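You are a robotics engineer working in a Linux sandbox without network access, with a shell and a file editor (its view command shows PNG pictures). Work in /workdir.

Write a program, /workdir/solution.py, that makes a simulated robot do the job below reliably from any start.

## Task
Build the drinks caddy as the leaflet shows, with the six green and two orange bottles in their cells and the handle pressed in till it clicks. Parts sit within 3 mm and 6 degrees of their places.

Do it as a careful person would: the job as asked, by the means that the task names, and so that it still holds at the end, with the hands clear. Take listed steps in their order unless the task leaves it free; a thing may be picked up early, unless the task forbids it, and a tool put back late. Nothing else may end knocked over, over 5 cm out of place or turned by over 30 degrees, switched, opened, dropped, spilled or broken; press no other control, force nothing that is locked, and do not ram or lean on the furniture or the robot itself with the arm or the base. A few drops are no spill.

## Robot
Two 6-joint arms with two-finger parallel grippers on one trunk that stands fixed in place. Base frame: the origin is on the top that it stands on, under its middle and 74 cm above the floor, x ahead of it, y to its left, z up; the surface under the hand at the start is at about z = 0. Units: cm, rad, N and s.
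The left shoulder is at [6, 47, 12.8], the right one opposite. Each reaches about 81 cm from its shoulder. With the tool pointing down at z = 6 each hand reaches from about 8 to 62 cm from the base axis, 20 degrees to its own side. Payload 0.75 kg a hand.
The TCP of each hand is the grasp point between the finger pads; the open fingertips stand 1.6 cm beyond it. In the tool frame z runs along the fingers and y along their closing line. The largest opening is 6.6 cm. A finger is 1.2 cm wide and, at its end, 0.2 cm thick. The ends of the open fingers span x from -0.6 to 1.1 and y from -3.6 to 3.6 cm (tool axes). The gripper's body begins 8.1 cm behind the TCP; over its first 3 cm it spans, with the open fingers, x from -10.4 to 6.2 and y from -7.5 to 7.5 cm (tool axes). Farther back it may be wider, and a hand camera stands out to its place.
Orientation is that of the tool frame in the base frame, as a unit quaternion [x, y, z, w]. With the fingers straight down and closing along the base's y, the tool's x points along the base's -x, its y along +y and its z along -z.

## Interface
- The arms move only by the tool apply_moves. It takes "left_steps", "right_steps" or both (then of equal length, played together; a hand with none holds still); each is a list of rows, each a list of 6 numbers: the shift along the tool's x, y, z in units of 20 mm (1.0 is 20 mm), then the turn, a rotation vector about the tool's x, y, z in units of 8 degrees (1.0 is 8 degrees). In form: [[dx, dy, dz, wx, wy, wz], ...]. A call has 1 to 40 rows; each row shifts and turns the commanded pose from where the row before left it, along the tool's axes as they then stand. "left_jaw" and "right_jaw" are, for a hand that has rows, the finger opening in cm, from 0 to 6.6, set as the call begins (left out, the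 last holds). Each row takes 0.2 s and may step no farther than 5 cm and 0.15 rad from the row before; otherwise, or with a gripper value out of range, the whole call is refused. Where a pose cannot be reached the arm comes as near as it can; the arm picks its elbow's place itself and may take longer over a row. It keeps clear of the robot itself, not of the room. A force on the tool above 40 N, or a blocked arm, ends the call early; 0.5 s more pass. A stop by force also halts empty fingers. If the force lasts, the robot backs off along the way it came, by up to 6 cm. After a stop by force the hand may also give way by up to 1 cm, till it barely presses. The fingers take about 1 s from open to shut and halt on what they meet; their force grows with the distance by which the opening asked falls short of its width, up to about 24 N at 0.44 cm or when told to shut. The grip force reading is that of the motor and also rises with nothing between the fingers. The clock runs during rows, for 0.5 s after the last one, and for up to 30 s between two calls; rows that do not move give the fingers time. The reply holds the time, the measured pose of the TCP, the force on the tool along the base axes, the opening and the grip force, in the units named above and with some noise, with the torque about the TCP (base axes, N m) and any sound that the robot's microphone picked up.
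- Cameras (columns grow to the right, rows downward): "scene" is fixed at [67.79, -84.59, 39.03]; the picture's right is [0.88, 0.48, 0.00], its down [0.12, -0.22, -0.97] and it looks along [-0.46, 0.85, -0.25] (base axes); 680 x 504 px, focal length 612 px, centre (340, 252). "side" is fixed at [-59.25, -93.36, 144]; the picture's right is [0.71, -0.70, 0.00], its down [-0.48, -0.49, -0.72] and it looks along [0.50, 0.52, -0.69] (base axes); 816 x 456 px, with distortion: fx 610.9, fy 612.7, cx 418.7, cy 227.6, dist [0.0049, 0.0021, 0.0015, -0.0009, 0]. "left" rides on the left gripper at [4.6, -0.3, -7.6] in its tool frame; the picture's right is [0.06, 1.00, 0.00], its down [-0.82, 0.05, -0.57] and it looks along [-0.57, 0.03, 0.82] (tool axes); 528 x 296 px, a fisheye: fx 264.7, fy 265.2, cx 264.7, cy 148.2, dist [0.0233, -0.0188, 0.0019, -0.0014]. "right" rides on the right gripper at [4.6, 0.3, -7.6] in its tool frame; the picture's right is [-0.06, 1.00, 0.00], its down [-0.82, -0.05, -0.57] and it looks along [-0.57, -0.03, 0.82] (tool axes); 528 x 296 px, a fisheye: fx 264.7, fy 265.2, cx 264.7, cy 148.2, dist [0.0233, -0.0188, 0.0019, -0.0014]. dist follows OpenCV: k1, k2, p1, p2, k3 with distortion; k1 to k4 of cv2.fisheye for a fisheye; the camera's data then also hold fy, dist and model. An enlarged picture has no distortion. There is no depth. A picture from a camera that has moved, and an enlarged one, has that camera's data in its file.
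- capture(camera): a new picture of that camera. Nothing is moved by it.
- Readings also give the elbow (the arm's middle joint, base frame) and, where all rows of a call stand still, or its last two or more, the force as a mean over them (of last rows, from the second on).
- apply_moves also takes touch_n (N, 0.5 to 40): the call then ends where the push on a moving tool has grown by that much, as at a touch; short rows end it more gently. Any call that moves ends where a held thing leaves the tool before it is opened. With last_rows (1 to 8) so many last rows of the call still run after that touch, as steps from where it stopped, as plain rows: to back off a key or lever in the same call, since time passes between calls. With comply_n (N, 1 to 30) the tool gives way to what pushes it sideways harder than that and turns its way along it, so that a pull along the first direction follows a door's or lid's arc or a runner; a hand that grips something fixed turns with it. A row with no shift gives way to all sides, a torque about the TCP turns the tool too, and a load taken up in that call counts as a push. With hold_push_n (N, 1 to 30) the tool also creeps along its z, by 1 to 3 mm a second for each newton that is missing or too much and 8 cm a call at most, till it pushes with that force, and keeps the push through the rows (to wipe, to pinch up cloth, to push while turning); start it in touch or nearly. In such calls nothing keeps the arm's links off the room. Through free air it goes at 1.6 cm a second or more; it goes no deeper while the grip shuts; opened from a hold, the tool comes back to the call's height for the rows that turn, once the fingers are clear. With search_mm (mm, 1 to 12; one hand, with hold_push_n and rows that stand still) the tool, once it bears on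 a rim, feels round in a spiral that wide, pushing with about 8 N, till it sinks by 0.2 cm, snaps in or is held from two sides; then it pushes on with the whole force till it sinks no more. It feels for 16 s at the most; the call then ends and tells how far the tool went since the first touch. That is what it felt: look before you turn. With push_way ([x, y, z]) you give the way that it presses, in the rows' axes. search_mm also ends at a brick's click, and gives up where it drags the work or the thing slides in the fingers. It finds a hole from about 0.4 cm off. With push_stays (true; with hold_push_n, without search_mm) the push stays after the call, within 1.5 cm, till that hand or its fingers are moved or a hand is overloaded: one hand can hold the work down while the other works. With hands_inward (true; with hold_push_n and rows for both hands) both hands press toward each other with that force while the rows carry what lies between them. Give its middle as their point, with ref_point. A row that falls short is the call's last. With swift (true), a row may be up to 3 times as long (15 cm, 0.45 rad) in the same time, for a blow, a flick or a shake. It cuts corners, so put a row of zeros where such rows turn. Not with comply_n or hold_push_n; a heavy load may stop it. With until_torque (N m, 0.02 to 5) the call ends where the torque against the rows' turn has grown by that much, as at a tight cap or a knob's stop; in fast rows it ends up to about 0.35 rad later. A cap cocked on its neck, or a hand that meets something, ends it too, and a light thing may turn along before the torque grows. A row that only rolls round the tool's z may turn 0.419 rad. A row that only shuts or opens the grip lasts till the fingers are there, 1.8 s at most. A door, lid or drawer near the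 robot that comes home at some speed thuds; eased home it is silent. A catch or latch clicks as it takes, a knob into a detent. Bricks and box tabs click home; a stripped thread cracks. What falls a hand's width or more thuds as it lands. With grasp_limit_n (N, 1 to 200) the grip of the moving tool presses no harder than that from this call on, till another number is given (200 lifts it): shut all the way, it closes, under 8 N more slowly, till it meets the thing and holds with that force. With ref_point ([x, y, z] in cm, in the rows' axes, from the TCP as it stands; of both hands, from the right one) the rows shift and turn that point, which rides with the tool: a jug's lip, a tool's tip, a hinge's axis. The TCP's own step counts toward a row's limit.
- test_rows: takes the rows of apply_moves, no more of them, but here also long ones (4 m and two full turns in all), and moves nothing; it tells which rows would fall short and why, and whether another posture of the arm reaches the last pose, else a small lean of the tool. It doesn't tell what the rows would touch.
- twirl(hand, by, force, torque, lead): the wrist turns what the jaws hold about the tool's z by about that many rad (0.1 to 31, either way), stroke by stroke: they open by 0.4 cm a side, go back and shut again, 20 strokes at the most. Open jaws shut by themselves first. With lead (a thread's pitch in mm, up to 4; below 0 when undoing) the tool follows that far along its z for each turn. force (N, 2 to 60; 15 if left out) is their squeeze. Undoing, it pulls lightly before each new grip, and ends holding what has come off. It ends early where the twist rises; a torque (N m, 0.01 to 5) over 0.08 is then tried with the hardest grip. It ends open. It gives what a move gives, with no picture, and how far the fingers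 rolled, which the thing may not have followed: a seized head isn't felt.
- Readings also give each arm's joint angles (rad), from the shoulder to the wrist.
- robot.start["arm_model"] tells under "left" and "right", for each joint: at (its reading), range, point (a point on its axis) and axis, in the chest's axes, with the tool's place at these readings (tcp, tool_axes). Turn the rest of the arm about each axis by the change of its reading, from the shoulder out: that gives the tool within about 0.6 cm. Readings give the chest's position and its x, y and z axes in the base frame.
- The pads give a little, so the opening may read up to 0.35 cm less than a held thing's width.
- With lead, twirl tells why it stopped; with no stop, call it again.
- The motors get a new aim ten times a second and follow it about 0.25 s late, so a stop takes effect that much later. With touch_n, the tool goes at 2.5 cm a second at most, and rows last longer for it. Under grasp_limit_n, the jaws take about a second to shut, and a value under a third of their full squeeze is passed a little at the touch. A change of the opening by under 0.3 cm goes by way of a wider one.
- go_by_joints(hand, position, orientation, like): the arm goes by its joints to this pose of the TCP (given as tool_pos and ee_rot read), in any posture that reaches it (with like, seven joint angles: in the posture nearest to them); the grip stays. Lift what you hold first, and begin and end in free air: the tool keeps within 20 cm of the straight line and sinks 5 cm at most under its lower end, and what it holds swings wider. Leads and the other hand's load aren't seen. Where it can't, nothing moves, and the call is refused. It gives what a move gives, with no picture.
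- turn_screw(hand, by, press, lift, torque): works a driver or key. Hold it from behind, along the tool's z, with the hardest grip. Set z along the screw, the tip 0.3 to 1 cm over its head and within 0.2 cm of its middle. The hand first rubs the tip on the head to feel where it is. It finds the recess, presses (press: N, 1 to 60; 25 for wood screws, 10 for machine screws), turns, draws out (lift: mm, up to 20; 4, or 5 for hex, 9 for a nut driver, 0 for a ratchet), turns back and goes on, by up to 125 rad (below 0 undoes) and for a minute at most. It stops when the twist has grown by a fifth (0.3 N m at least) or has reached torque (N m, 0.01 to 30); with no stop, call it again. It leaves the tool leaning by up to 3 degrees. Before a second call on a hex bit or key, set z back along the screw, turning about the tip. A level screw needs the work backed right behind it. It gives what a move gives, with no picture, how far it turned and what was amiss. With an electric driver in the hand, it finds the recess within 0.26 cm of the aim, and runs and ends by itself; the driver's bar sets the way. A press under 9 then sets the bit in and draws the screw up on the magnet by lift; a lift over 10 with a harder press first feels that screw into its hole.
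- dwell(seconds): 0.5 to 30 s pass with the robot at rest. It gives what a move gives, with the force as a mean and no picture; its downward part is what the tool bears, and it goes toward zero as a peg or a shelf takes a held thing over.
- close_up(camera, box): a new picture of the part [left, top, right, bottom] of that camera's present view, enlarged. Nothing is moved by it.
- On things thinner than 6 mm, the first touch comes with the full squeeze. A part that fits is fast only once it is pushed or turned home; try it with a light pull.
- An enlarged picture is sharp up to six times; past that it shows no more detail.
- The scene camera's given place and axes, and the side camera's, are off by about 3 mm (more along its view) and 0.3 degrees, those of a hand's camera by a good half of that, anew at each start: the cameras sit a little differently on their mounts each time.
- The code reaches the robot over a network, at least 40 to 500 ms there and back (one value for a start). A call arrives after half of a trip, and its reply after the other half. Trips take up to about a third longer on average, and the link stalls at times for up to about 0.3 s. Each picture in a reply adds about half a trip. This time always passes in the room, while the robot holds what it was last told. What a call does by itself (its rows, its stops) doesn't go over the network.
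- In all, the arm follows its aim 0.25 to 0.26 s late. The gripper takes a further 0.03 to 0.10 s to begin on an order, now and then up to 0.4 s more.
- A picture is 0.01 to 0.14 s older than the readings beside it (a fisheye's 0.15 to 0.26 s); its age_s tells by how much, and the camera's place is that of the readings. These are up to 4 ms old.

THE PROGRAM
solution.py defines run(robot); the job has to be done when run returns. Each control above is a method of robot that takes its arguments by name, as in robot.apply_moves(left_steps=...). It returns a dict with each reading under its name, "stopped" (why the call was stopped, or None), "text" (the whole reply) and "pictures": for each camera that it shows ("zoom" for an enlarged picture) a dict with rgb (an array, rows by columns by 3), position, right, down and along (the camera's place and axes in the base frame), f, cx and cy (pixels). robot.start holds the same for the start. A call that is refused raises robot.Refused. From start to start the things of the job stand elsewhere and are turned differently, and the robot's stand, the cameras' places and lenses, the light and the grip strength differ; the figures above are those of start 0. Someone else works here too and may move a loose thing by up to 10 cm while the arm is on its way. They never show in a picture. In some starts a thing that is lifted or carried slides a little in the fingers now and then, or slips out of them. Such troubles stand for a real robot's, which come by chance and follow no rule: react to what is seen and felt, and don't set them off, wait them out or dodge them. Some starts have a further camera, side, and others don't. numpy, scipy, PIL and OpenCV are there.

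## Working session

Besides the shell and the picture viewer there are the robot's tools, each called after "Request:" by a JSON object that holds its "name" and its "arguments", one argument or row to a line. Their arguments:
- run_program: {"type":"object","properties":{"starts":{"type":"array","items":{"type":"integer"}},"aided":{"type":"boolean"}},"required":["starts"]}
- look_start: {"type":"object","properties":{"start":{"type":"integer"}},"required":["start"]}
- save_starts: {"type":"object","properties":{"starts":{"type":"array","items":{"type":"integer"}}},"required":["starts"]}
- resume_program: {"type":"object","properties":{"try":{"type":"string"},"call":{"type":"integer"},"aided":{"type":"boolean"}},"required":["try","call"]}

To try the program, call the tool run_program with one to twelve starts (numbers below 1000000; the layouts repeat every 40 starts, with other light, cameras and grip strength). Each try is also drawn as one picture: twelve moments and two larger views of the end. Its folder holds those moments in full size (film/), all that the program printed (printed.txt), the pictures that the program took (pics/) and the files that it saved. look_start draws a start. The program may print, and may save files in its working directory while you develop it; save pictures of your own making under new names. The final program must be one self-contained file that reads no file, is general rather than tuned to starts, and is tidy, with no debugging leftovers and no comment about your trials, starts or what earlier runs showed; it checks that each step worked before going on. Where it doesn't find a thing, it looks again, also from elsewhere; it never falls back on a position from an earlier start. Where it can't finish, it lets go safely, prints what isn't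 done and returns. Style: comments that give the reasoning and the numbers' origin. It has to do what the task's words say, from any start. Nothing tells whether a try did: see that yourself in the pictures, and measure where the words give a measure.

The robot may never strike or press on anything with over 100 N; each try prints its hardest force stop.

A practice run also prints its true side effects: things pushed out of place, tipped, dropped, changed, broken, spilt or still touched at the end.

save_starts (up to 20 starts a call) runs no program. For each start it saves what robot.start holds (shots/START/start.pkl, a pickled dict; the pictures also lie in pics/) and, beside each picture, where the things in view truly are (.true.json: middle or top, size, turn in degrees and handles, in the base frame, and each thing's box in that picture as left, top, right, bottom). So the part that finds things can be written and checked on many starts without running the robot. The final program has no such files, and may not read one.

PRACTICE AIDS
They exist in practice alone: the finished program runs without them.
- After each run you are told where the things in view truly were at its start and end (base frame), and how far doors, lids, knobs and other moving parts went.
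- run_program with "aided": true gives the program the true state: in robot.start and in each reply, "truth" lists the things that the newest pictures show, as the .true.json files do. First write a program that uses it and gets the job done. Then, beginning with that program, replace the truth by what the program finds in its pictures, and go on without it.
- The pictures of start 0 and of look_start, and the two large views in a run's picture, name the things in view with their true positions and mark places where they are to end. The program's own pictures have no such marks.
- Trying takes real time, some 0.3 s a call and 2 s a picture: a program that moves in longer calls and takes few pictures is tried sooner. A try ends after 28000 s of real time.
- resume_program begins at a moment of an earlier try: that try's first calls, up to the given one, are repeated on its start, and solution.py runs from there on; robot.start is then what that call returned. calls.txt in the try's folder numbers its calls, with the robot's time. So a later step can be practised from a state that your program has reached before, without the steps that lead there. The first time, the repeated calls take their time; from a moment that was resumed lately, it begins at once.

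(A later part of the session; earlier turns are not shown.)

```bash
cd /workdir && cat src/a_geom.py src/b_shapes.py src/c_view.py
```

```text
import collections
import contextlib
import functools
import itertools

import cv2
import numpy as np
from scipy import ndimage
from scipy.optimize import linear_sum_assignment
from scipy.spatial.distance import cdist
from scipy.spatial.transform import Rotation

# --------------------------------------------------------------------------
# Geometry. Lengths are in cm, angles in rad; a pose is a 4 x 4 matrix.
# --------------------------------------------------------------------------

DEG = np.pi / 180
X, Y, Z = np.eye(3)
norm, inverse = np.linalg.norm, np.linalg.inv


def turn(vector):
    """Rotation matrix of a rotation vector, or of each of many."""
    return Rotation.from_rotvec(vector).as_matrix()


def turn_about(axis, angles):
    return turn(np.multiply.outer(angles, axis))


def turn_vector(matrix):
    return Rotation.from_matrix(matrix).as_rotvec()


def pose(place=(0, 0, 0), axes=(X, Y, Z)):
    out = np.zeros(np.broadcast_shapes(np.shape(place)[:-1], np.shape(axes)[:-2]) + (4, 4))
    out[..., :3, :3], out[..., :3, 3], out[..., 3, 3] = axes, place, 1
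    return out


def flat_pose(x, y, yaw, z=0.0):
    return pose((x, y, z), turn_about(Z, yaw))


def yaw_of(frame):
    return np.arctan2(frame[1, 0], frame[0, 0])


def apply(frame, points):
    """Points carried out of a frame, or out of each of many."""
    place = frame[:3, 3] if frame.ndim == 2 else frame[:, None, :3, 3]
    return np.asarray(points, float) @ np.swapaxes(frame[..., :3, :3], -1, -2) + place


def moved_balls(frame, balls):
    return np.c_[apply(frame, balls[:, :3]), balls[:, 3]]


def shifted(frame, shift):
    """The pose moved along the base axes."""
    return pose(frame[..., :3, 3] + shift, frame[..., :3, :3])


def twist_pose(twist):
    """Pose of a twist, or of each of many: three shifts, then a rotation vector."""
    return pose(twist[..., :3], turn(twist[..., 3:]))


def twist_of(frame):
    return np.r_[frame[:3, 3], turn_vector(frame[:3, :3])]


def adjoint(frame):
    """Carries a small twist from the frame's own axes to its parent's."""
    out = np.zeros((6, 6))
    out[:3, :3] = out[3:, 3:] = frame[:3, :3]
    out[:3, 3:] = np.cross(frame[:3, 3], frame[:3, :3].T).T
    return out


def blend(first, second, share):
    """The pose a share of the way from the first to the second."""
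    swing = turn_vector(first[:3, :3].T @ second[:3, :3])
    return pose(first[:3, 3] + share * (second[:3, 3] - first[:3, 3]),
                first[:3, :3] @ turn(share * swing))


def unit(vectors):
    vectors = np.asarray(vectors, float)
    return vectors / np.maximum(norm(vectors, axis=-1, keepdims=True), 1e-9)


def wrap(angle, period=2 * np.pi):
    return (angle + period / 2) % period - period / 2


# --------------------------------------------------------------------------
# The shapes of the things, measured in enlarged pictures. Each has its origin
# in the middle of its foot, x along its length and z up.
# --------------------------------------------------------------------------

BOARD = 0.8                     # caddy walls and floor, base plates of the holders
FLOOR = 1.1                     # top of the caddy's floor, which stands on small feet
RIM = 6.6                       # top of the caddy's walls
SOCKET_TOP = 7.0
PLATE_HEIGHT = 7.0              # a divider
PLATE_THICKNESS = 0.6
SLOT = 0.73                     # width of a divider's slots
LONG_HALF, SHORT_HALF = 12.45, 6.05
PITCH = 6.4                     # from cell to cell
RACK_PLACES = (9.0, -9.0, -3.0, 3.0)    # y in the rack: the long divider, the short ones
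BOTTLE_HEIGHT, BOTTLE_RADIUS, CAP_RADIUS = 15.2, 2.7, 1.52
HANDLE_HEIGHT = 20.7
BAR_LEVEL = 19.45               # middle of the handle's bar over its feet
LEG_X = 13.85                   # middle of a handle leg and of a socket
SOCKET_FLOOR = 3.1
EDGE_STEP = 0.2                 # spacing of the points on a modelled edge
CREASE, CONTOUR, STRIPE = range(3)      # between two faces, against the background, a pale printed line


def box(x, y, z, colour, bevel=0.06, drawn=True):
    """A box from three ranges; one that is not drawn only hides and blocks."""
    limits = np.sort(np.array([x, y, z], float), axis=1)
    return limits[:, 0], limits[:, 1], colour, bevel, drawn


class Outline:
    """Points on the edges of a shape as one eye sees them."""

    def __init__(self, points, along, outward, kind, edge, colour):
        self.points, self.along, self.outward = np.broadcast_arrays(points, along, outward)
        self.kind, self.edge, self.colour = (np.broadcast_to(field, len(points)) for field in (kind, edge, colour))

    def __getitem__(self, keep):
        return Outline(*(field[keep] for field in vars(self).values()))

    def __len__(self):
        return len(self.points)

    def __add__(self, other):
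        return Outline(*map(np.concatenate, zip(vars(self).values(), vars(other).values())))


class Edges:
    """Rounded edges, each between two faces."""

    def __init__(self, edges):
        """edges: (points, normal of one face, normal of the other, bevel, colour)."""
        self.points = np.vstack([e[0] for e in edges])
        self.face_a, self.face_b = (
            np.vstack([np.broadcast_to(unit(e[k]), e[0].shape) for e in edges]) for k in (1, 2))
        counts = [len(e[0]) for e in edges]
        self.bevel = np.repeat([e[3] for e in edges], counts)[:, None]
        self.colour = np.repeat([e[4] for e in edges], counts)
        self.edge = np.repeat(np.arange(len(edges)), counts)
        self.along = unit(np.cross(self.face_a, self.face_b))

    def outline(self, eye):
        to_eye = unit(eye - self.points)
        facing = np.sort([(to_eye * self.face_a).sum(1), (to_eye * self.face_b).sum(1)], axis=0)
        corner = self.face_a + self.face_b
        outward = unit(np.cross(self.along, to_eye))
        outward *= np.where((outward * corner).sum(1) < 0, -1, 1)[:, None]
        contour = facing[0] < 0
        # A rounded edge shows where the ray grazes it, or else in its middle.
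        bulge = np.where(contour[:, None], outward, unit(corner))
        points = self.points + self.bevel * (bulge - corner)
        # Beside a face seen nearly edge on, a crease merges with the contour.
        keep = (facing[1] > 0) & (contour | (facing[0] > 0.12))
        return Outline(points, self.along, outward, np.where(contour, CONTOUR, CREASE), self.edge, self.colour)[keep]


def line_points(first, last):
    first, last = np.asarray(first, float), np.asarray(last, float)
    count = max(1, int(norm(last - first) / EDGE_STEP))
    return first + (np.arange(count)[:, None] + 0.5) / count * (last - first)


def filling_balls(low, high, spacing=2.0):
    """A grid of balls (x, y, z, radius) that fills a box out to its corners."""
    radius = (high - low).min() / 2
    lines = [np.linspace(a + radius, b - radius, 1 + int((b - a - 2 * radius) / spacing + 0.7))
             for a, b in zip(low, high)]
    return np.array(list(itertools.product(*lines, [radius])))


class BoxShape:
    """A thing made of boxes."""

    slop = 0.015                        # how far an edge may show from where it is modelled
    contrast = 1.0                      # how plainly its edges show

    def __init__(self, boxes, period=np.pi):
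        self.period = period            # the turn about z after which it looks the same
        self.low = np.array([b[0] for b in boxes])
        self.high = np.array([b[1] for b in boxes])
        self.colour = boxes[0][2]       # the main one
        self.middle = (self.low.min(0) + self.high.max(0)) / 2
        self.half = self.high.max(0) - self.middle
        self.balls = np.vstack([filling_balls(low, high) for low, high in zip(self.low, self.high)])
        edges = []
        for (low, high, colour, bevel, drawn), axis, sign_a, sign_b in itertools.product(
                boxes, range(3), (-1, 1), (-1, 1)):
            along, face_a, face_b = np.roll(np.eye(3), -axis, axis=0) * [[1], [sign_a], [sign_b]]
            half = (high - low) / 2
            middle = low + half * (1 + face_a + face_b)
            points = line_points(middle - along * half, middle + along * half)
            # Where another box joins on, there is no edge.
            joined = np.minimum(self.distance(points + 0.04 * face_a - 0.02 * face_b),
                                self.distance(points + 0.04 * face_b - 0.02 * face_a)) < 0
            if drawn and not joined.all():
                edges.append((points[~joined], face_a, face_b, bevel, colour))
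        self.edges = Edges(edges) if edges else None

    def outline(self, eye):
        outline = self.edges.outline(eye)
        return outline[~self.hides(eye, outline.points, shrink=0.07, spare=0.5)]

    def distance(self, points):
        """Signed distance from the surface."""
        points = points[..., None, :]
        beyond = np.maximum(self.low - points, points - self.high)
        return (norm(np.maximum(beyond, 0), axis=-1) + np.minimum(beyond.max(-1), 0)).min(-1)

    def hides(self, eye, points, shrink=0.0, spare=0.1):
        """Which points lie behind the shape, by more than the spare length."""
        ray = (points - eye)[:, None, :] + 1e-9
        near, far = (self.low + shrink - eye) / ray, (self.high - shrink - eye) / ray
        enter, leave = np.minimum(near, far).max(2), np.maximum(near, far).min(2)
        return ((enter < leave) & (leave > 0) & (enter < 1 - spare / norm(ray, axis=2))).any(1)


class BottleShape:
    """A bottle; its glass hardly shows, so its label, its cap and the foot of the drink are outlined."""

    DRUMS = np.array([(BOTTLE_RADIUS, 0.0, 10.6), (2.35, 10.6, 11.7), (1.9, 11.7, 12.6),
                      (CAP_RADIUS, 12.6, BOTTLE_HEIGHT)])          # radius, foot, top
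    SIDES = ((BOTTLE_RADIUS, 1.4, 9.1), (CAP_RADIUS, 13.8, 15.1))  # label and cap
    STRIPE_LEVEL = 9.25
    slop = 0.028
    period = 15 * DEG                   # any turn would do; grips are tried in these steps
    middle = np.array([0, 0, BOTTLE_HEIGHT / 2])
    half = np.array([BOTTLE_RADIUS, BOTTLE_RADIUS, BOTTLE_HEIGHT / 2])
    balls = np.array([(0, 0, z, BOTTLE_RADIUS) for z in (2.7, 4.5, 6.3, 8.1)] + [(0, 0, 10.5, 2.2), (0, 0, 14.0, 1.5)]
                     + [(1.8 * np.cos(a), 1.8 * np.sin(a), 0.9, 0.9) for a in np.arange(8) * np.pi / 4])

    def __init__(self, colour):
        self.colour, self.contrast = colour, 0.87 if colour == "orange" else 1.0
        edges = []
        for radius, level, face, bevel in ((CAP_RADIUS, BOTTLE_HEIGHT, Z, 0.12), (2.5, 0.2, -Z, 0.3)):
            angles = np.linspace(0, 2 * np.pi, 4 * int(1.6 * radius / EDGE_STEP), endpoint=False)
            for arc in np.split(angles, 4):
                radial = np.c_[np.cos(arc), np.sin(arc), 0 * arc]
                edges.append((radius * radial + level * Z, radial, face, bevel, colour))
        self.edges = Edges(edges)

    def outline(self, eye):
        outline = self.edges.outline(eye)
        for number, ((radius, foot, top), sign) in enumerate(itertools.product(self.SIDES, (-1, 1))):
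            # The ray grazes a drum along one of its straight lines.
            if radius < 0.9 * norm(eye[:2]):
                radial = turn(sign * np.arccos(radius / norm(eye[:2])) * Z) @ unit(eye * (1, 1, 0))
                points = line_points(radius * radial + foot * Z, radius * radial + top * Z)
                outline += Outline(points, Z, radial, CONTOUR, 8 + number, self.colour)
        angles = np.arange(0, 2 * np.pi, EDGE_STEP / BOTTLE_RADIUS)
        radial, along, _ = turn_about(Z, angles).transpose(2, 0, 1)
        points = BOTTLE_RADIUS * radial + self.STRIPE_LEVEL * Z
        outline += Outline(points, along, Z, STRIPE, 14 + angles.astype(int), self.colour)[
            (unit(eye - points) * radial).sum(1) > 0.05]
        return outline[~self.hides(eye, outline.points, shrink=0.3, spare=0.8)]

    def distance(self, points):
        radius, foot, top = self.DRUMS.T
        across = norm(points[..., :2], axis=-1)[..., None] - radius
        along = np.maximum(foot - points[..., 2:], points[..., 2:] - top)
        return (np.hypot(np.maximum(across, 0), np.maximum(along, 0))
                + np.minimum(np.maximum(across, along), 0)).min(-1)

    def hides(self, eye, points, shrink=0.0, spare=0.1):
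        radius, foot, top = self.DRUMS.T
        ray = points - eye + 1e-9
        flat = (ray[:, :2] ** 2).sum(1)[:, None]
        nearest = -(ray[:, :2] @ eye[:2])[:, None] / flat
        chord = nearest ** 2 - (eye[:2] @ eye[:2] - (radius - shrink) ** 2) / flat
        half = np.sqrt(np.maximum(chord, 0))
        lower, upper = (foot + shrink - eye[2]) / ray[:, 2:], (top - shrink - eye[2]) / ray[:, 2:]
        enter = np.maximum(nearest - half, np.minimum(lower, upper))
        leave = np.minimum(nearest + half, np.maximum(lower, upper))
        return ((enter < leave) & (leave > 0) & (enter < 1 - spare / norm(ray, axis=1)[:, None])).any(1)


def caddy_shape():
    """An open box, 25 x 12.2 inside, with pairs of ribs for the dividers and a socket at each end."""
    boxes = [box((-13.3, 13.3), (-6.9, 6.9), (FLOOR - BOARD, FLOOR), "brown")]
    wall = (FLOOR, RIM)
    for s in (-1, 1):
        boxes += [box((-13.3, 13.3), (6.1 * s, 6.9 * s), wall, "brown"),
                  box((12.5 * s, 13.3 * s), (-6.1, 6.1), wall, "brown"),
                  box((13.3 * s, 14.68 * s), (-1.33, 1.33), (2.6, SOCKET_TOP), "black", 0.03)]
        for rib in (np.array([0.35, 0.75]), np.array([-0.35, -0.75])):
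            boxes.append(box((12.1 * s, 12.5 * s), rib, wall, "brown", drawn=False))
            boxes += [box(x + rib, (5.7 * s, 6.1 * s), wall, "brown", drawn=False) for x in (-PITCH, 0, PITCH)]
    return BoxShape(boxes)


def divider_shape(half, slots, slots_up):
    """A plate with slots through half its height."""
    thick = (-PLATE_THICKNESS / 2, PLATE_THICKNESS / 2)
    lower, upper = (0, PLATE_HEIGHT / 2), (PLATE_HEIGHT / 2, PLATE_HEIGHT)
    cuts = np.r_[-half, np.add.outer(slots, (-SLOT / 2, SLOT / 2)).ravel(), half].reshape(-1, 2)
    return BoxShape([box((-half, half), thick, lower if slots_up else upper, "wood")]
                    + [box(x, thick, upper if slots_up else lower, "wood") for x in cuts])


def rack_shape():
    pegs = [box((x - 0.7, x + 0.7), (y + 0.38 * s, y + 0.98 * s), (BOARD, 2.6), "wood", drawn=False)
            for x, y, s in itertools.product((-4.2, 4.2), RACK_PLACES, (-1, 1))]
    return BoxShape([box((-7, 7), (-11, 11), (0, BOARD), "wood")] + pegs, 2 * np.pi)


def handle_shape():
    legs = [box((s * (LEG_X - 0.5), s * (LEG_X + 0.5)), (-1, 1), (0, HANDLE_HEIGHT), "black") for s in (-1, 1)]
    bar = box((0.5 - LEG_X, LEG_X - 0.5), (-0.9, 0.9), (BAR_LEVEL - 0.9, BAR_LEVEL + 0.9), "wood", 0.4)
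    return BoxShape(legs + [bar])


def stand_shape():
    cheeks = [box((x - 1.5, x + 1.5), (1.08 * s, 1.88 * s), (BOARD, 4.0), "wood", drawn=False)
              for x, s in itertools.product((-LEG_X, LEG_X), (-1, 1))]
    return BoxShape([box((-16.5, 16.5), (-3.5, 3.5), (0, BOARD), "wood")] + cheeks)


def leaflet_shape():
    """A sheet 42 wide on a wedge 19.3 deep and 26.5 high that rises along x, as a flight of steps."""
    return BoxShape([box((19.3 * (share - 0.5), 9.65), (-21, 21), (26.5 * share, 26.5 * (share + 1 / 12)),
                         "white", drawn=False) for share in np.arange(12) / 12])


# --------------------------------------------------------------------------
# Pictures, and fitting a shape's outline to the edges in one
# --------------------------------------------------------------------------

class Lens:
    """Maps points in a camera's frame (right, down, along) to pixels."""

    def __init__(self, picture):
        self.height, self.width = picture["rgb"].shape[:2]
        self.focus = np.array([picture["f"], picture.get("fy", picture["f"])])
        # The given centre counts from a pixel's corner, arrays from its middle.
        self.centre = np.array([picture["cx"], picture["cy"]]) - 0.5
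        self.model = picture.get("model")
        self.dist = picture.get("dist")

    def project(self, points):
        depth = np.maximum(points[..., 2:], 1e-3)
        flat = points[..., :2] / depth
        if self.model == "fisheye":
            radius = np.maximum(norm(flat, axis=-1, keepdims=True), 1e-9)
            angle = np.arctan(radius)
            flat = flat * angle / radius * np.polyval(np.r_[self.dist[::-1], 1], angle ** 2)
        elif self.dist is not None:
            k1, k2, p1, p2, k3 = self.dist
            flat = np.clip(flat, -2, 2)
            square = (flat ** 2).sum(-1, keepdims=True)
            skew = np.array([p2, p1])
            flat = flat * (np.polyval([k3, k2, k1, 1], square) + 2 * (flat @ skew)[..., None]) + square * skew
        return flat * self.focus + self.centre

    def shows(self, pixels, border=3):
        return ((pixels >= border) & (pixels < np.array([self.width, self.height]) - 1 - border)).all(-1)

    def box_round(self, pixels, margin):
        """A box to enlarge, within the six times that are sharp; None if it would gain little."""
        size = np.array([self.width, self.height])
        span = np.clip(np.ptp(pixels, axis=0) + 2 * margin, self.width / 6, size)
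        span = np.minimum(np.maximum(span, 0.6 * span.max()), size)
        corner = np.clip((pixels.min(0) + pixels.max(0) - span) / 2, 0, size - span)
        return [int(value) for value in np.r_[corner, corner + span]] if span[0] < 0.7 * self.width else None


def sample(image, pixels):
    """Values of an image at an M x N x 2 array of pixel positions."""
    return cv2.remap(image, np.ascontiguousarray(pixels, np.float32), None, cv2.INTER_LINEAR,
                     borderMode=cv2.BORDER_REPLICATE)


def ramp(values, zero, one):
    return np.clip((values - zero) / (one - zero), 0, 1)


def tints(rgb):
    """Log ratios red/green and green/blue, which shade and exposure leave alone."""
    logs = np.log(rgb + 6.0)
    return logs[..., :2] - logs[..., 1:]


class Picture:
    """A picture with maps of how well each pixel suits each colour."""

    def __init__(self, picture, table_tint):
        self.lens = Lens(picture)
        # Blur mixes amounts of light, which go about with the square of a pixel's value;
        # only in those terms does an edge stay where it is.
        self.light = cv2.GaussianBlur(np.asarray(picture["rgb"], np.float32) ** 2, (0, 0), 0.7)
        self.rgb = np.sqrt(self.light)
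        grey = self.rgb.mean(2)
        self.bright = np.percentile(grey[::4, ::4], 92)
        # Tints count from the table's, which takes out the camera's colour cast.
        red, yellow = np.moveaxis(tints(self.rgb) - np.float32(table_tint), 2, 0)
        light = grey / self.bright
        # In these terms pale wood lies along rust = 0.03 and the caddy along rust = 0.18; orange
        # is as warm as the caddy's shaded parts, but lighter.
        warm, rust = red + yellow, red - 0.52 * yellow
        plain = ramp(np.abs(red), 0.2, 0.1)
        clipped = ramp(self.rgb[..., 0], 240, 253)      # a cap in bright light is redder than it shows
        self.colours = {
            "green": ramp(-red, 0.12, 0.35),
            "orange": np.maximum(ramp(red + 0.1 * clipped, 0.2, 0.35) * ramp(warm * light, 0.18, 0.36),
                                 ramp(red, 0.5, 0.7)),
            "brown": ramp(rust, 0.05, 0.12) * ramp(warm, 0.08, 0.2) * ramp(warm * light, 0.55, 0.35),
            "wood": ramp(np.abs(rust - 0.03), 0.12, 0.06) * ramp(warm, 0.06, 0.16) * ramp(warm, 0.8, 0.6),
            "black": plain * ramp(light, 0.5, 0.32),
            "white": plain * ramp(light, 0.35, 0.5) * ramp(-warm, 0.05, 0.11),
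            "table": plain * ramp(light, 0.35, 0.5) * ramp(np.abs(warm), 0.11, 0.05),
        }

    def edges_across(self, pixels, normals, outline, reach, stride):
        """Looks for edges along each normal, up to reach steps of stride pixels either way.

        Gives, for each point and step, how clear an edge there is (0 to 1) and its offset in pixels.
        """
        steps = np.arange(-reach - 2, reach + 3) * stride
        line = pixels[:, None] + steps[:, None] * normals[:, None]
        aside = normals[:, None, ::-1] * [1, -1] * max(stride, 1.2)
        light = self.light if stride <= 1 else cv2.GaussianBlur(self.light, (0, 0), 0.5 * stride)
        left, middle, right = (sample(light, line + k * aside) for k in (-1, 0, 1))
        profile = (left + middle + right) / 3
        slope = norm(profile[:, 2:] - profile[:, :-2], axis=2)
        # A stripe is no step but a narrow peak, plainest in blue.
        stripe = outline.kind[:, None] == STRIPE
        peaks = cv2.morphologyEx(cv2.blur(profile[..., 2], (3, 1)), cv2.MORPH_TOPHAT, np.ones((1, 13)))
        slope = np.where(stripe, 2 * peaks[:, 1:-1], slope)
        before, here, after = slope[:, :-2], slope[:, 1:-1], slope[:, 2:]
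        peak = (here >= before) & (here > after)
        offsets = steps[2:-2] + stride * peak * (before - after) / np.minimum(2 * (before + after) - 4 * here, -1e-6)
        # Clear means a step of a tenth in brightness, running the way the model's edge runs.
        level = np.sqrt(norm(profile[:, 2:-2], axis=2)) + 1
        contrast = (here / (2 * level * (level + 0.23 * self.bright))) ** 2
        crossing = norm(left - right, axis=2)[:, 2:-2] / (here + 1e-6)
        clear = peak * contrast / (contrast + 0.045 ** 2) * ramp(crossing, 0.9, 0.4)
        for colour in set(outline.colour):
            mine = outline.colour == colour
            suits = sample(self.colours[colour], line[mine])
            inside = np.maximum(suits[:, :-4], suits[:, 1:-3])
            outside = np.maximum(suits[:, 4:], suits[:, 3:-1])
            clear[mine] *= 0.1 + 0.9 * np.choose(outline.kind[mine, None],
                                                 (np.minimum(inside, outside), inside, suits.max(1, keepdims=True)))
        return clear, offsets


class Trace:
    """A shape's visible outline at one pose in a picture, and how it moves with that pose."""

    def __init__(self, lens, shape, placed, hidden, spacing=4.0):
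        outline = shape.outline(inverse(placed)[:3, 3])
        outline = outline[lens.shows(lens.project(apply(placed, outline.points)))]
        pixels = lens.project(apply(placed, outline.points))
        motion = np.stack([lens.project(apply(placed, outline.points + 0.01 * axis)) - pixels
                           for axis in (X, Y, Z)], axis=2) / 0.01
        along = np.einsum("npk,nk->np", motion, outline.along)
        # Thin the points out to an even spacing in the picture.
        marks = np.cumsum(norm(along, axis=1)) * EDGE_STEP // spacing
        keep = np.flatnonzero(np.diff(marks, prepend=0) > 0)
        keep = keep[~hidden(outline.points[keep])]
        self.outline, self.pixels, motion = outline[keep], pixels[keep], motion[keep]
        normals = unit(along[keep, ::-1] * [1, -1])
        gain = np.einsum("np,npk->nk", normals, motion)
        sign = np.where((gain * self.outline.outward).sum(1) < 0, -1, 1)[:, None]
        self.normals, gain = normals * sign, gain * sign
        self.slop = shape.slop * norm(gain, axis=1)             # in pixels
        self.jacobian = np.c_[gain, np.cross(self.outline.points, gain)]

    def weights(self, found):
        """Inverse variances; the points of one edge share a bias, so together they count as less than one."""
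        count = np.bincount(self.outline.edge, found)[self.outline.edge]
        bias = np.hypot(0.3, self.slop * np.where(self.outline.kind == CREASE, 2, 1))
        return found / (0.7 ** 2 + 2 * count * bias ** 2)


class Match:
    """The pose that a picture gives a shape, with the information it holds on it."""

    def __init__(self, placed, information, pull, support, count):
        self.placed, self.information, self.pull = placed, information, pull
        self.support, self.count = support, count


def nearest_edges(clear, offsets, expected, width):
    """For each point, the clearest edge near its expected offset: weight and offset."""
    weight = clear * np.exp(-0.5 * ((offsets - expected[:, None]) / width[:, None]) ** 2)
    best = weight.argmax(1)[:, None]
    return np.take_along_axis(weight, best, 1)[:, 0], np.take_along_axis(offsets, best, 1)[:, 0]


def settle(trace, clear, offsets, twist, prior, prior_twist, widths):
    """Least squares on the nearest edges, with a tolerance that narrows from pass to pass."""
    for width in widths:
        found, target = nearest_edges(clear, offsets, trace.jacobian @ twist, np.hypot(width, 2 * trace.slop))
        weighted = trace.jacobian.T * trace.weights(found)
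        information = weighted @ trace.jacobian
        twist = np.linalg.solve(information + prior, weighted @ target + prior @ prior_twist)
    return twist, found, information, weighted @ target


def likely_twists(picture, trace, spread, rng, draws=1500):
    """Searches the whole spread of a pose for the places where most of the outline lies on edges.

    Each draw pins the least certain point to one of the edges near it, which
    narrows down the other points, and goes on so till all are pinned.
    """
    jacobian, prior = trace.jacobian, np.linalg.inv(spread)
    sigma = np.sqrt(np.einsum("nk,kl,nl->n", jacobian, spread, jacobian))
    span = 3 * np.percentile(sigma, 90) + 3
    stride = max(1.0, span / 50)
    reach = int(span / stride)
    clear, offsets = picture.edges_across(trace.pixels, trace.normals, trace.outline, reach, stride)
    soft = np.pad(cv2.GaussianBlur(clear, (7, 1), 1.2), ((0, 0), (1, 1)))
    best = [np.zeros(6)]
    for _ in range(6):
        twists, left = np.zeros((draws // 6, 6)), spread.copy()
        for _ in range(9):
            variance = np.einsum("nk,kl,nl->n", jacobian, left, jacobian)
            point = np.argmax(variance * rng.random(len(variance)) ** 2 * clear.max(1))
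            total = variance[point] + (0.7 * stride) ** 2
            gap = offsets[point] - (twists @ jacobian[point])[:, None]
            odds = np.cumsum((clear[point] ** 2 + 0.002) * np.exp(-0.5 * gap ** 2 / total) + 1e-30, axis=1)
            chosen = (odds < rng.random((len(odds), 1)) * odds[:, -1:]).sum(1)
            gain = left @ jacobian[point] / total
            twists += gap[np.arange(len(gap)), chosen][:, None] * gain
            left -= np.outer(gain, gain) * total
        columns = np.clip(np.rint(twists @ jacobian.T / stride).astype(int) + reach + 1, 0, 2 * reach + 2)
        best += list(twists[np.argsort(-soft[np.arange(len(soft)), columns].sum(1))[:2]])
    results = [settle(trace, clear, offsets, twist, prior, np.zeros(6), stride * np.array([2.5, 1.8, 1.2]))[:2]
               for twist in best]
    results.sort(key=lambda r: 0.5 * r[0] @ prior @ r[0] - r[1].sum())
    distinct = []
    for twist, _ in results:
        if all(np.abs(jacobian @ (twist - other)).max() > 3 * stride for other in distinct):
            distinct.append(twist)
    return distinct[:3], stride


def match_outline(picture, shape, expected, spread, hidden):
    """Fits a shape near its expected pose in the camera's frame; None if too little of it is in view.

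    spread is the covariance of that pose in the shape's own axes, and hidden
    tells which points of the shape lie behind other things.
    """
    trace = Trace(picture.lens, shape, expected, hidden)
    if len(trace.pixels) < 12:
        return None
    prior = np.linalg.inv(spread)
    starts, stride = likely_twists(picture, trace, spread, np.random.default_rng(0))
    best, best_score = None, -np.inf
    for twist in starts:
        placed = expected
        for widths in ((3.0 * stride, 2.0 * stride, 1.5), (1.8, 1.2, 1.0)):
            placed = placed @ twist_pose(twist)
            trace = Trace(picture.lens, shape, placed, hidden)
            if len(trace.pixels) < 12:
                break
            clear, offsets = picture.edges_across(trace.pixels, trace.normals, trace.outline, int(2.5 * widths[0]), 1.0)
            back = twist_of(inverse(placed) @ expected)
            twist, found, information, pull = settle(trace, clear, offsets, np.zeros(6), prior, back, widths)
        else:
            score = (found - 0.2).sum() - 0.5 * (twist - back) @ prior @ (twist - back)
            if score > best_score:
                best_score = score
                best = Match(placed @ twist_pose(twist), information, pull - information @ twist,
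                             found.mean() / shape.contrast, len(found))
    return best
```

```bash
cd /workdir && cat src/d_arm.py src/e_estimate.py src/f_motion.py
```

```text
# --------------------------------------------------------------------------
# The arms' kinematics and bulk
# --------------------------------------------------------------------------

class Kinematics:
    """A waist, a shoulder, an elbow and a ball wrist (roll, pitch, roll), taken from the arm model.

    Places count from the shoulder. Angles are those of the readings without the
    unused third one, with the left arm's mirrored joints counted like the right's.
    """

    USED = [0, 1, 3, 4, 5, 6]

    def __init__(self, model, chest):
        points = np.array(model["point"])[self.USED] + chest
        self.shoulder = points[1]
        self.upper, self.fore = norm(points[2] - points[1]), norm(points[4] - points[2])
        self.hand = norm(np.array(model["tcp"]) + chest - points[4])
        mirror = np.sign(model["axis"][0][2])
        self.signs = np.array([mirror, 1, 1, mirror, 1, mirror])
        at = self.angles(model["at"])
        upper = turn(-at[0] * Z) @ (points[2] - points[1])
        self.crook = np.arctan2(upper[0], upper[2]) - at[1]     # the elbow sits ahead of the upper arm
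        self.limits = np.array(model["range"])[self.USED]
        # The robot won't quite straighten its elbow, and the rolls of a straight wrist would spin.
        self.limits[2, 0], self.limits[4, 0] = self.crook + 0.2, 0.2

    def angles(self, reading):
        return np.array(reading)[self.USED] * self.signs

    def slack(self, angles):
        """How far the nearest joint limit is; below 0, the angles are out of reach."""
        # The wrist has to stay ahead of the waist's axis, or the waist would flip round.
        ahead = self.upper * np.sin(angles[..., 1] + self.crook) + self.fore * np.sin(angles[..., 1] + angles[..., 2])
        return np.minimum(np.minimum(angles - self.limits[:, 0], self.limits[:, 1] - angles).min(-1), (ahead - 5) / 15)

    def solve(self, tool):
        """Joint angles for a tool pose, or for each of many."""
        wrist = tool[..., :3, 3] - self.hand * tool[..., :3, 2]
        span = norm(wrist, axis=-1)
        waist, line = np.arctan2(wrist[..., 1], wrist[..., 0]), np.arccos(wrist[..., 2] / span)
        gap = self.upper ** 2 - self.fore ** 2
        upper = line - np.arccos(np.clip((span ** 2 + gap) / (2 * self.upper * span), -1, 1))
        fore = line + np.arccos(np.clip((span ** 2 - gap) / (2 * self.fore * span), -1, 1))
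        bend = turn_about(Y, -fore) @ turn_about(Z, -waist) @ tool[..., :3, :3]
        return np.stack([waist, upper - self.crook, fore - upper + self.crook,
                         np.arctan2(bend[..., 1, 2], bend[..., 0, 2]), np.arccos(np.clip(bend[..., 2, 2], -1, 1)),
                         np.arctan2(bend[..., 2, 1], -bend[..., 2, 0])], axis=-1)

    def chain(self, angles):
        """The tool's pose, a point on each joint's axis, and the axes."""
        lengths = (0, self.upper, self.fore, 0, self.hand, 0)
        angles = angles + np.array([0, self.crook, -self.crook, 0, 0, 0])
        frame, place, points, axes = np.eye(3), np.zeros_like(angles[..., :3]), [], []
        for angle, axis, length in zip(angles.T, (Z, Y, Y, Z, Y, Z), lengths):
            frame = frame @ turn_about(axis, angle)
            points.append(place)
            axes.append(frame @ axis)
            place = place + length * frame[..., 2]
        return pose(place, frame), np.array(points), np.array(axes)

    def jacobian(self, angles):
        """The tool's twist, in its own axes, for each joint's turn."""
        tool, points, axes = self.chain(angles)
        return np.c_[np.cross(axes, tool[:3, 3] - points) @ tool[:3, :3], axes @ tool[:3, :3]].T


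# The gripper as balls (x, y, z, radius) in the tool frame, measured in pictures.
FINGER_BALLS = np.array([           # y counts from the finger's inner face
    (-0.1, 0.15, 1.3, 0.35), (0.5, 0.15, 1.3, 0.35), (-0.4, 0.35, 0.5, 0.5), (0.55, 0.4, 0.5, 0.55),
    (-0.6, 0.65, -0.6, 0.75), (0.65, 0.7, -0.6, 0.8), (-0.9, 1.0, -2.0, 1.1), (0.7, 1.15, -2.0, 1.1),
    (-1.2, 1.4, -3.7, 1.4), (0.95, 1.6, -3.7, 1.4), (-1.5, 1.6, -5.6, 1.7), (1.2, 1.9, -5.4, 1.7)])
TIP_CORNERS = ((-0.35, 0, 1.6), (0.85, 0, 1.6))
HAND_BALLS = np.array(
    [(-0.5, y, -8.9, 2.3) for y in (-6, -3, 0, 3, 6)]                           # the fingers' rail
    + [(5.05, 0, -8.6, 1.7), (3.0, 0, -10.0, 1.8), (-1.7, 0, -12.0, 3.8),       # camera, its bracket, motor
       (-7.2, 0, -12.6, 2.9), (-10.0, 0, -12.0, 3.0),                           # second camera
       (0, 0, -16.3, 4.0), (0, 0, -20.0, 4.2)])                                 # wrist
LINK_RADII = [3.8] * 6 + [4.6] + [3.2] * 4 + [4.0]      # forearm to elbow, upper arm to its corner


def hand_balls(opening):
    finger = FINGER_BALLS + (0, opening / 2, 0, 0)
    return np.vstack([finger, finger * (1, -1, 1, 1), HAND_BALLS])


# --------------------------------------------------------------------------
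# One Kalman filter holds everything uncertain: where the things are, where
# the cameras sit, and how the arms differ from their readings. Every outline
# matched in a picture thus also calibrates the arm that carries the camera.
# --------------------------------------------------------------------------

class Estimator:
    def __init__(self):
        self.nodes, self.covariance = [], np.zeros((0, 0))

    def enrol(self, node):
        self.nodes.append(node)
        self.covariance = np.pad(self.covariance, (0, 6))
        return slice(6 * len(self.nodes) - 6, 6 * len(self.nodes))

    def snapshot(self):
        return self.covariance.copy(), [dict(vars(node)) for node in self.nodes]

    def restore(self, snapshot):
        self.covariance = snapshot[0].copy()
        for node, state in zip(self.nodes, snapshot[1]):
            vars(node).update(state)

    def relation(self, viewer, node):
        """A node's pose in a viewer's frame, that pose's Jacobian and its covariance."""
        placed = inverse(viewer.pose) @ node.pose
        jacobian = node.jacobian() - adjoint(inverse(placed)) @ viewer.jacobian()
        return placed, jacobian, jacobian @ self.covariance @ jacobian.T

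    def update(self, viewer, node, match):
        """Takes in a match; iterated, since the first corrections are some degrees."""
        done = np.zeros(len(self.covariance))
        for _ in range(3):
            placed, jacobian, spread = self.relation(viewer, node)
            gap = twist_of(inverse(match.placed) @ placed) - jacobian @ done
            gain = self.covariance @ jacobian.T @ inverse(np.eye(6) + match.information @ spread)
            step = gain @ (match.pull - match.information @ gap) - done
            for other in self.nodes:
                other.correct(step[other.slot])
            done += step
        left = self.covariance - gain @ match.information @ jacobian @ self.covariance
        self.covariance = (left + left.T) / 2


class Node:
    """A pose relative to a parent; its error is a twist in its own axes."""

    known = True

    def __init__(self, estimator, local, sigma, parent=None):
        self.estimator, self.slot = estimator, estimator.enrol(self)
        self.reset(local, sigma, parent)

    def reset(self, local, sigma, parent=None):
        self.local, self.parent = local, parent
        self.estimator.covariance[self.slot] = self.estimator.covariance[:, self.slot] = 0
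        self.loosen(sigma)

    def loosen(self, sigma):
        self.estimator.covariance[self.slot, self.slot] += np.diag(np.square(sigma))

    @property
    def pose(self):
        return self.parent.pose @ self.local if self.parent else self.local

    def jacobian(self):
        """How the pose's twist depends on the filter's state."""
        if self.parent:
            out = adjoint(inverse(self.local)) @ self.parent.jacobian()
        else:
            out = np.zeros((6, len(self.estimator.covariance)))
        out[:, self.slot] = self.own_jacobian()
        return out

    def own_jacobian(self):
        return np.eye(6)

    def correct(self, step):
        self.local = self.local @ twist_pose(step)


class Tool(Node):
    """The tool's true pose; its six errors are the offsets of the joints from their readings."""

    def __init__(self, estimator, kinematics):
        # The tool lies 2 to 6 degrees off its reading, mostly through the wrist.
        shoulder = Node(estimator, pose(kinematics.shoulder), evenly(0.25, 0.005))
        super().__init__(estimator, None, (0.015, 0.012, 0.012, 0.045, 0.04, 0.05), shoulder)
        self.kinematics, self.angles, self.offsets = kinematics, np.zeros(6), np.zeros(6)

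    def read(self, angles):
        self.angles = angles
        self.local = self.kinematics.chain(angles + self.offsets)[0]

    def own_jacobian(self):
        return self.kinematics.jacobian(self.angles + self.offsets)

    def correct(self, step):
        self.offsets = self.offsets + step
        self.read(self.angles)


def evenly(shift, angle):
    """Uncertainty of a pose that is free in all ways."""
    return np.repeat((shift, angle), 3)


def standing(shift, yaw):
    """Uncertainty of a thing that stands on a level top."""
    return np.array((shift, shift, 0.02, 0.002, 0.002, yaw))


def gripped(shift, swing):
    """Uncertainty of a thing between flat pads that close along its y."""
    return np.array((shift, 0.04, shift, 0.008, swing, 0.008))


# --------------------------------------------------------------------------
# Moving an arm
# --------------------------------------------------------------------------

OPEN = 6.6
BACK_OFF = pose(-6.5 * Z)       # where the tool stands before a grip and after letting go
# How far each joint stays behind its command, fitted to readings: through friction, and through
# weight for each cm of the hand's lever about it. The shoulder's friction grows with its load.
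FRICTION_LAG = np.array([0.0045, 0.0, 0.0065, 0.0025, 0.0025, 0.003])
SAG = np.array([0, 4.4, 3.0, 6.0, 4.0, 0]) * 1e-4
SAG_A_KILO = np.array([0, 4.0, 2.0, 14.0, 10.0, 0]) * 1e-4
LAG_A_SAG = np.array([0, 0.52, 0.05, 0, 0, 0])
JOINT_SLACK = 0.05              # room kept to the joint limits, for that lag and for sag
BRISK, CAREFUL, SLOW = 3.5, 1.2, 0.4        # cm a row at the fastest point of a move


class Trouble(Exception):
    """A step did not work out."""


class Arm:
    def __init__(self, robot, side, estimator):
        self.robot, self.side = robot, side
        self.kinematics = Kinematics(robot.start["arm_model"][side], np.array(robot.start["chest position"]))
        self.tool = Tool(estimator, self.kinematics)
        self.other = self.held = None
        self.hold = Node(estimator, pose(), evenly(0, 0), self.tool)    # how the held thing has slid
        self.read(robot.start)
        self.opening = OPEN
        self.command, self.anchored = self.tool.angles, False
        self.clicked = False
        self.bias = np.zeros(6)         # command less reading, beyond the expected sag and friction
        self.lead = np.zeros(6)         # which way each joint last turned

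    def read(self, reply):
        # The tool's pose is read more finely than the joints are.
        self.tool.read(self.kinematics.solve(pose(reply[self.side + "_tool_pos"] - self.kinematics.shoulder,
                                                  Rotation.from_quat(reply[self.side + "_ee_rot"]).as_matrix())))
        self.width = reply[self.side + "_width"]
        self.force = np.array(reply[self.side + "_ft_force"])

    def solve(self, tools):
        """The readings at which the tool truly has these poses."""
        return self.kinematics.solve(inverse(self.tool.parent.pose) @ tools) - self.tool.offsets

    def reaches(self, angles, spare=0.0):
        return self.kinematics.slack(angles) > JOINT_SLACK + spare

    def balls(self, angles=None, opening=None, load=None):
        """The arm as balls, for each row of angles; load is more balls, in the tool frame."""
        angles = np.atleast_2d(self.tool.angles if angles is None else angles)
        tool, points, axes = self.kinematics.chain(angles + self.tool.offsets)
        hand = hand_balls(self.width if opening is None else opening)
        hand = hand if load is None else np.vstack([hand, load])
        elbow, wrist = points[2][:, None], points[4][:, None]
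        corner = 0.96 * elbow - self.kinematics.crook * np.cross(axes[1][:, None], elbow)
        share = np.arange(1, 8)[:, None] / 7
        centres = np.hstack([apply(tool, hand[:, :3]), wrist + share * (elbow - wrist), share[2:] * corner])
        radii = np.r_[hand[:, 3], LINK_RADII]
        return np.dstack([apply(self.tool.parent.pose, centres), np.broadcast_to(radii, centres.shape[:2])])

    def take_hold(self, part, grip, slid=pose()):
        """From now on the part rides with the tool."""
        self.hold.reset(slid, evenly(0.15, 0.04) if part.lying else gripped(0.15, 0.02), self.tool)
        part.put(inverse(grip), evenly(0, 0), self.hold)
        self.held = part

    def load(self):
        """The held thing's balls in the tool frame."""
        if self.held:
            return moved_balls(self.hold.local @ self.held.local, self.held.shape.balls)
        return None

    def holding_at(self, frame):
        """The tool pose that gives the held thing this pose."""
        return frame @ inverse(self.hold.local @ self.held.local)

    def timing(self, first, last, pace):
        """Shares of the way from one posture to another, one a row, easing in and out."""
        tools = self.kinematics.chain(np.linspace(first, last, 9))[0]
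        length = 8 * norm(np.diff(tools[:, :3, 3], axis=0), axis=1).max()
        swing = 8 * norm(turn_vector(inverse(tools[:-1, :3, :3]) @ tools[1:, :3, :3]), axis=1).max()
        # A turn counts at a lever of 32 cm, which keeps brisk rows under the limit of 0.15 rad.
        count = 1 + int(np.pi / 2 * max(length, 32 * swing, 25 * np.abs(last - first).max()) / pace)
        return (1 - np.cos(np.pi * np.arange(1, count + 1) / count)) / 2

    def anchor(self):
        """A small move to a pose given outright: rows count from the last pose commanded, which no reading tells."""
        inward = unit((self.kinematics.shoulder - self.tool.pose[:3, 3]) * (1, 1, 0))
        angles = self.solve(shifted(self.tool.pose, 0.5 * (Z + inward)))
        given = shifted(self.kinematics.chain(angles)[0], self.kinematics.shoulder)
        with contextlib.suppress(self.robot.Refused):
            self.take_in(self.robot.go_by_joints(hand=self.side, position=given[:3, 3].tolist(),
                                                 orientation=Rotation.from_matrix(given[:3, :3]).as_quat().tolist(),
                                                 like=np.insert(angles * self.kinematics.signs, 2, 0).tolist()))
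            self.command, self.anchored, self.bias = angles, True, np.zeros(6)

    def follow(self, postures, pace):
        """Goes through postures by the joints, slowing at each so that no corner is cut."""
        ends = [self.tool.angles] + list(postures)
        self.play(np.vstack([a + self.timing(a, b, pace)[:, None] * (b - a) for a, b in zip(ends, ends[1:])]))

    def glide(self, tool, pace=CAREFUL, free=True):
        """Takes the tool straight to a pose; free tells that it will touch nothing there."""
        shares = self.timing(self.tool.angles, self.solve(tool), pace)
        path = self.solve(np.array([blend(self.tool.pose, tool, share) for share in shares]))
        jump = np.abs(np.diff(path, axis=0, prepend=[self.tool.angles])).max()
        if not self.reaches(path, -0.6 * JOINT_SLACK).all() or jump > 0.5:
            raise Trouble("the %s arm can't reach that far" % self.side)
        self.play(path, free)

    def settle(self, tool, tolerance, tries=4):
        """Repeats a short move till the readings show the tool there."""
        for _ in range(tries):
            miss = twist_of(inverse(tool) @ self.tool.pose)
            note('  settle', miss[:3], miss[3:] / DEG)  #DEV
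            if norm(miss[:3]) < tolerance and norm(miss[3:]) < tolerance / 12:
                break
            self.glide(tool, SLOW)

    def sway(self, path):
        """Adds to a path a wiggle of the held thing's foot, along and across it, by the joints that bear no weight."""
        rows, light, reach = np.arange(1, len(path) + 1), [0, 3, 4, 5], self.held.shape.half[0]
        shifts = np.c_[0.15 * np.sin(rows * np.pi / 2), 0.18 * np.sin(rows * np.pi / 3), np.zeros((len(rows), 4))]
        jacobian = adjoint(inverse(self.hold.local @ self.held.local)) @ self.tool.own_jacobian()
        jacobian = (jacobian * np.array([[1], [1], [1], [3], [reach], [reach]]))[:, light]
        path[:, light] += shifts @ jacobian @ inverse(jacobian.T @ jacobian + np.diag([200, 25, 25, 25]))
        return path

    def play(self, path, free=True):
        """Makes the readings follow a path: each joint's command leads it by its sag and friction."""
        tools, points, axes = self.kinematics.chain(path)
        hand, load = (np.cross(axes, tools[:, :3, 3] - back * tools[:, :3, 2] - points)[..., 2].T for back in (10, 0))
        sags = hand * SAG + load * SAG_A_KILO * (self.held.handling.mass if self.held else 0)
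        commands = []
        for step, angles, sag in zip(np.diff(path, axis=0, prepend=[self.tool.angles]), path, sags):
            self.lead = np.clip(self.lead + step / 0.0015, -1, 1)
            command = angles + sag + self.bias + self.lead * (FRICTION_LAG + LAG_A_SAG * np.abs(sag))
            commands.append(np.clip(command, *(self.kinematics.limits + (0.005, -0.005)).T))
        travel = np.abs(path[-1] - self.tool.angles)
        self.send(commands + commands[-1:])             # a still row, as pictures are a little old
        self.lead *= 0.5
        if free:
            self.bias += 0.3 * (path[-1] - self.tool.angles)
        # The offsets change a little with the posture.
        self.tool.loosen(np.full(6, 0.0001 + 0.0004 * np.sqrt(min(travel.max(), 1.0))))

    def rows(self, commands):
        """Joint commands as the robot takes them: steps of the tool, in units of 2 cm and 8 degrees."""
        tools = self.kinematics.chain(np.vstack([self.command, commands]))[0]
        return {self.side + "_steps": [(twist_of(step) / evenly(2.0, 8 * DEG)).tolist()
                                       for step in inverse(tools[:-1]) @ tools[1:]]}

    def guarded(self, tool):
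        """Whether the robot would stop short of this pose, or of the one before it, to keep clear of itself."""
        path = np.vstack([np.linspace(self.command, self.solve(tool @ BACK_OFF), 12), self.solve(tool)])
        text = self.robot.test_rows(**self.rows(path))["text"]
        note('  guard?', text)  #DEV
        return "robot's body" in text and any("%d (" % row in text for row in (len(path) - 1, len(path)))

    def send(self, commands):
        for first in range(0, len(commands), 40):
            batch = commands[first:first + 40]
            try:
                reply = self.robot.apply_moves(**self.rows(batch), **{self.side + "_jaw": self.opening})
            except self.robot.Refused as refusal:
                self.command, self.anchored = self.tool.angles, False
                raise Trouble(refusal) from refusal
            self.command = batch[-1]
            self.take_in(reply)

    def take_in(self, reply):
        self.read(reply)
        self.other.read(reply)          # an arm at rest creeps on toward its command
        self.clicked |= "snap" in reply["text"] or "click" in reply["text"]
        if "heard" in reply["text"]: note('  HEARD', [k for k in reply if "heard" in k])  #DEV
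        if reply["stopped"] or "out of reach" in reply["text"]:
            # The robot now counts its rows from about where the tool has got to.
            self.command, self.anchored = self.tool.angles, False
            note('STOP', [l for l in reply['text'].split('\n') if not l.startswith(('left_', 'right_', 'chest'))], self.force, self.width)  #DEV
            raise Trouble("the %s arm stopped: %s" % (self.side, reply["stopped"] or "out of reach"))
        if self.held and not self.opening and not self.grips(self.held):
            note('STOP left the tool (width)', self.width)  #DEV
            raise Trouble("the %s has slipped out of the fingers" % self.held.name)

    def set_jaws(self, opening):
        """Opens or shuts the fingers; the still rows outlast their delay and their second of travel."""
        self.opening = opening
        self.send([self.command] * 6)

    def grips(self, part):
        """Whether the opening is that of the part, which the pads make seem up to 0.35 narrower."""
        return -0.45 < self.width - part.handling.width < 0.3
```

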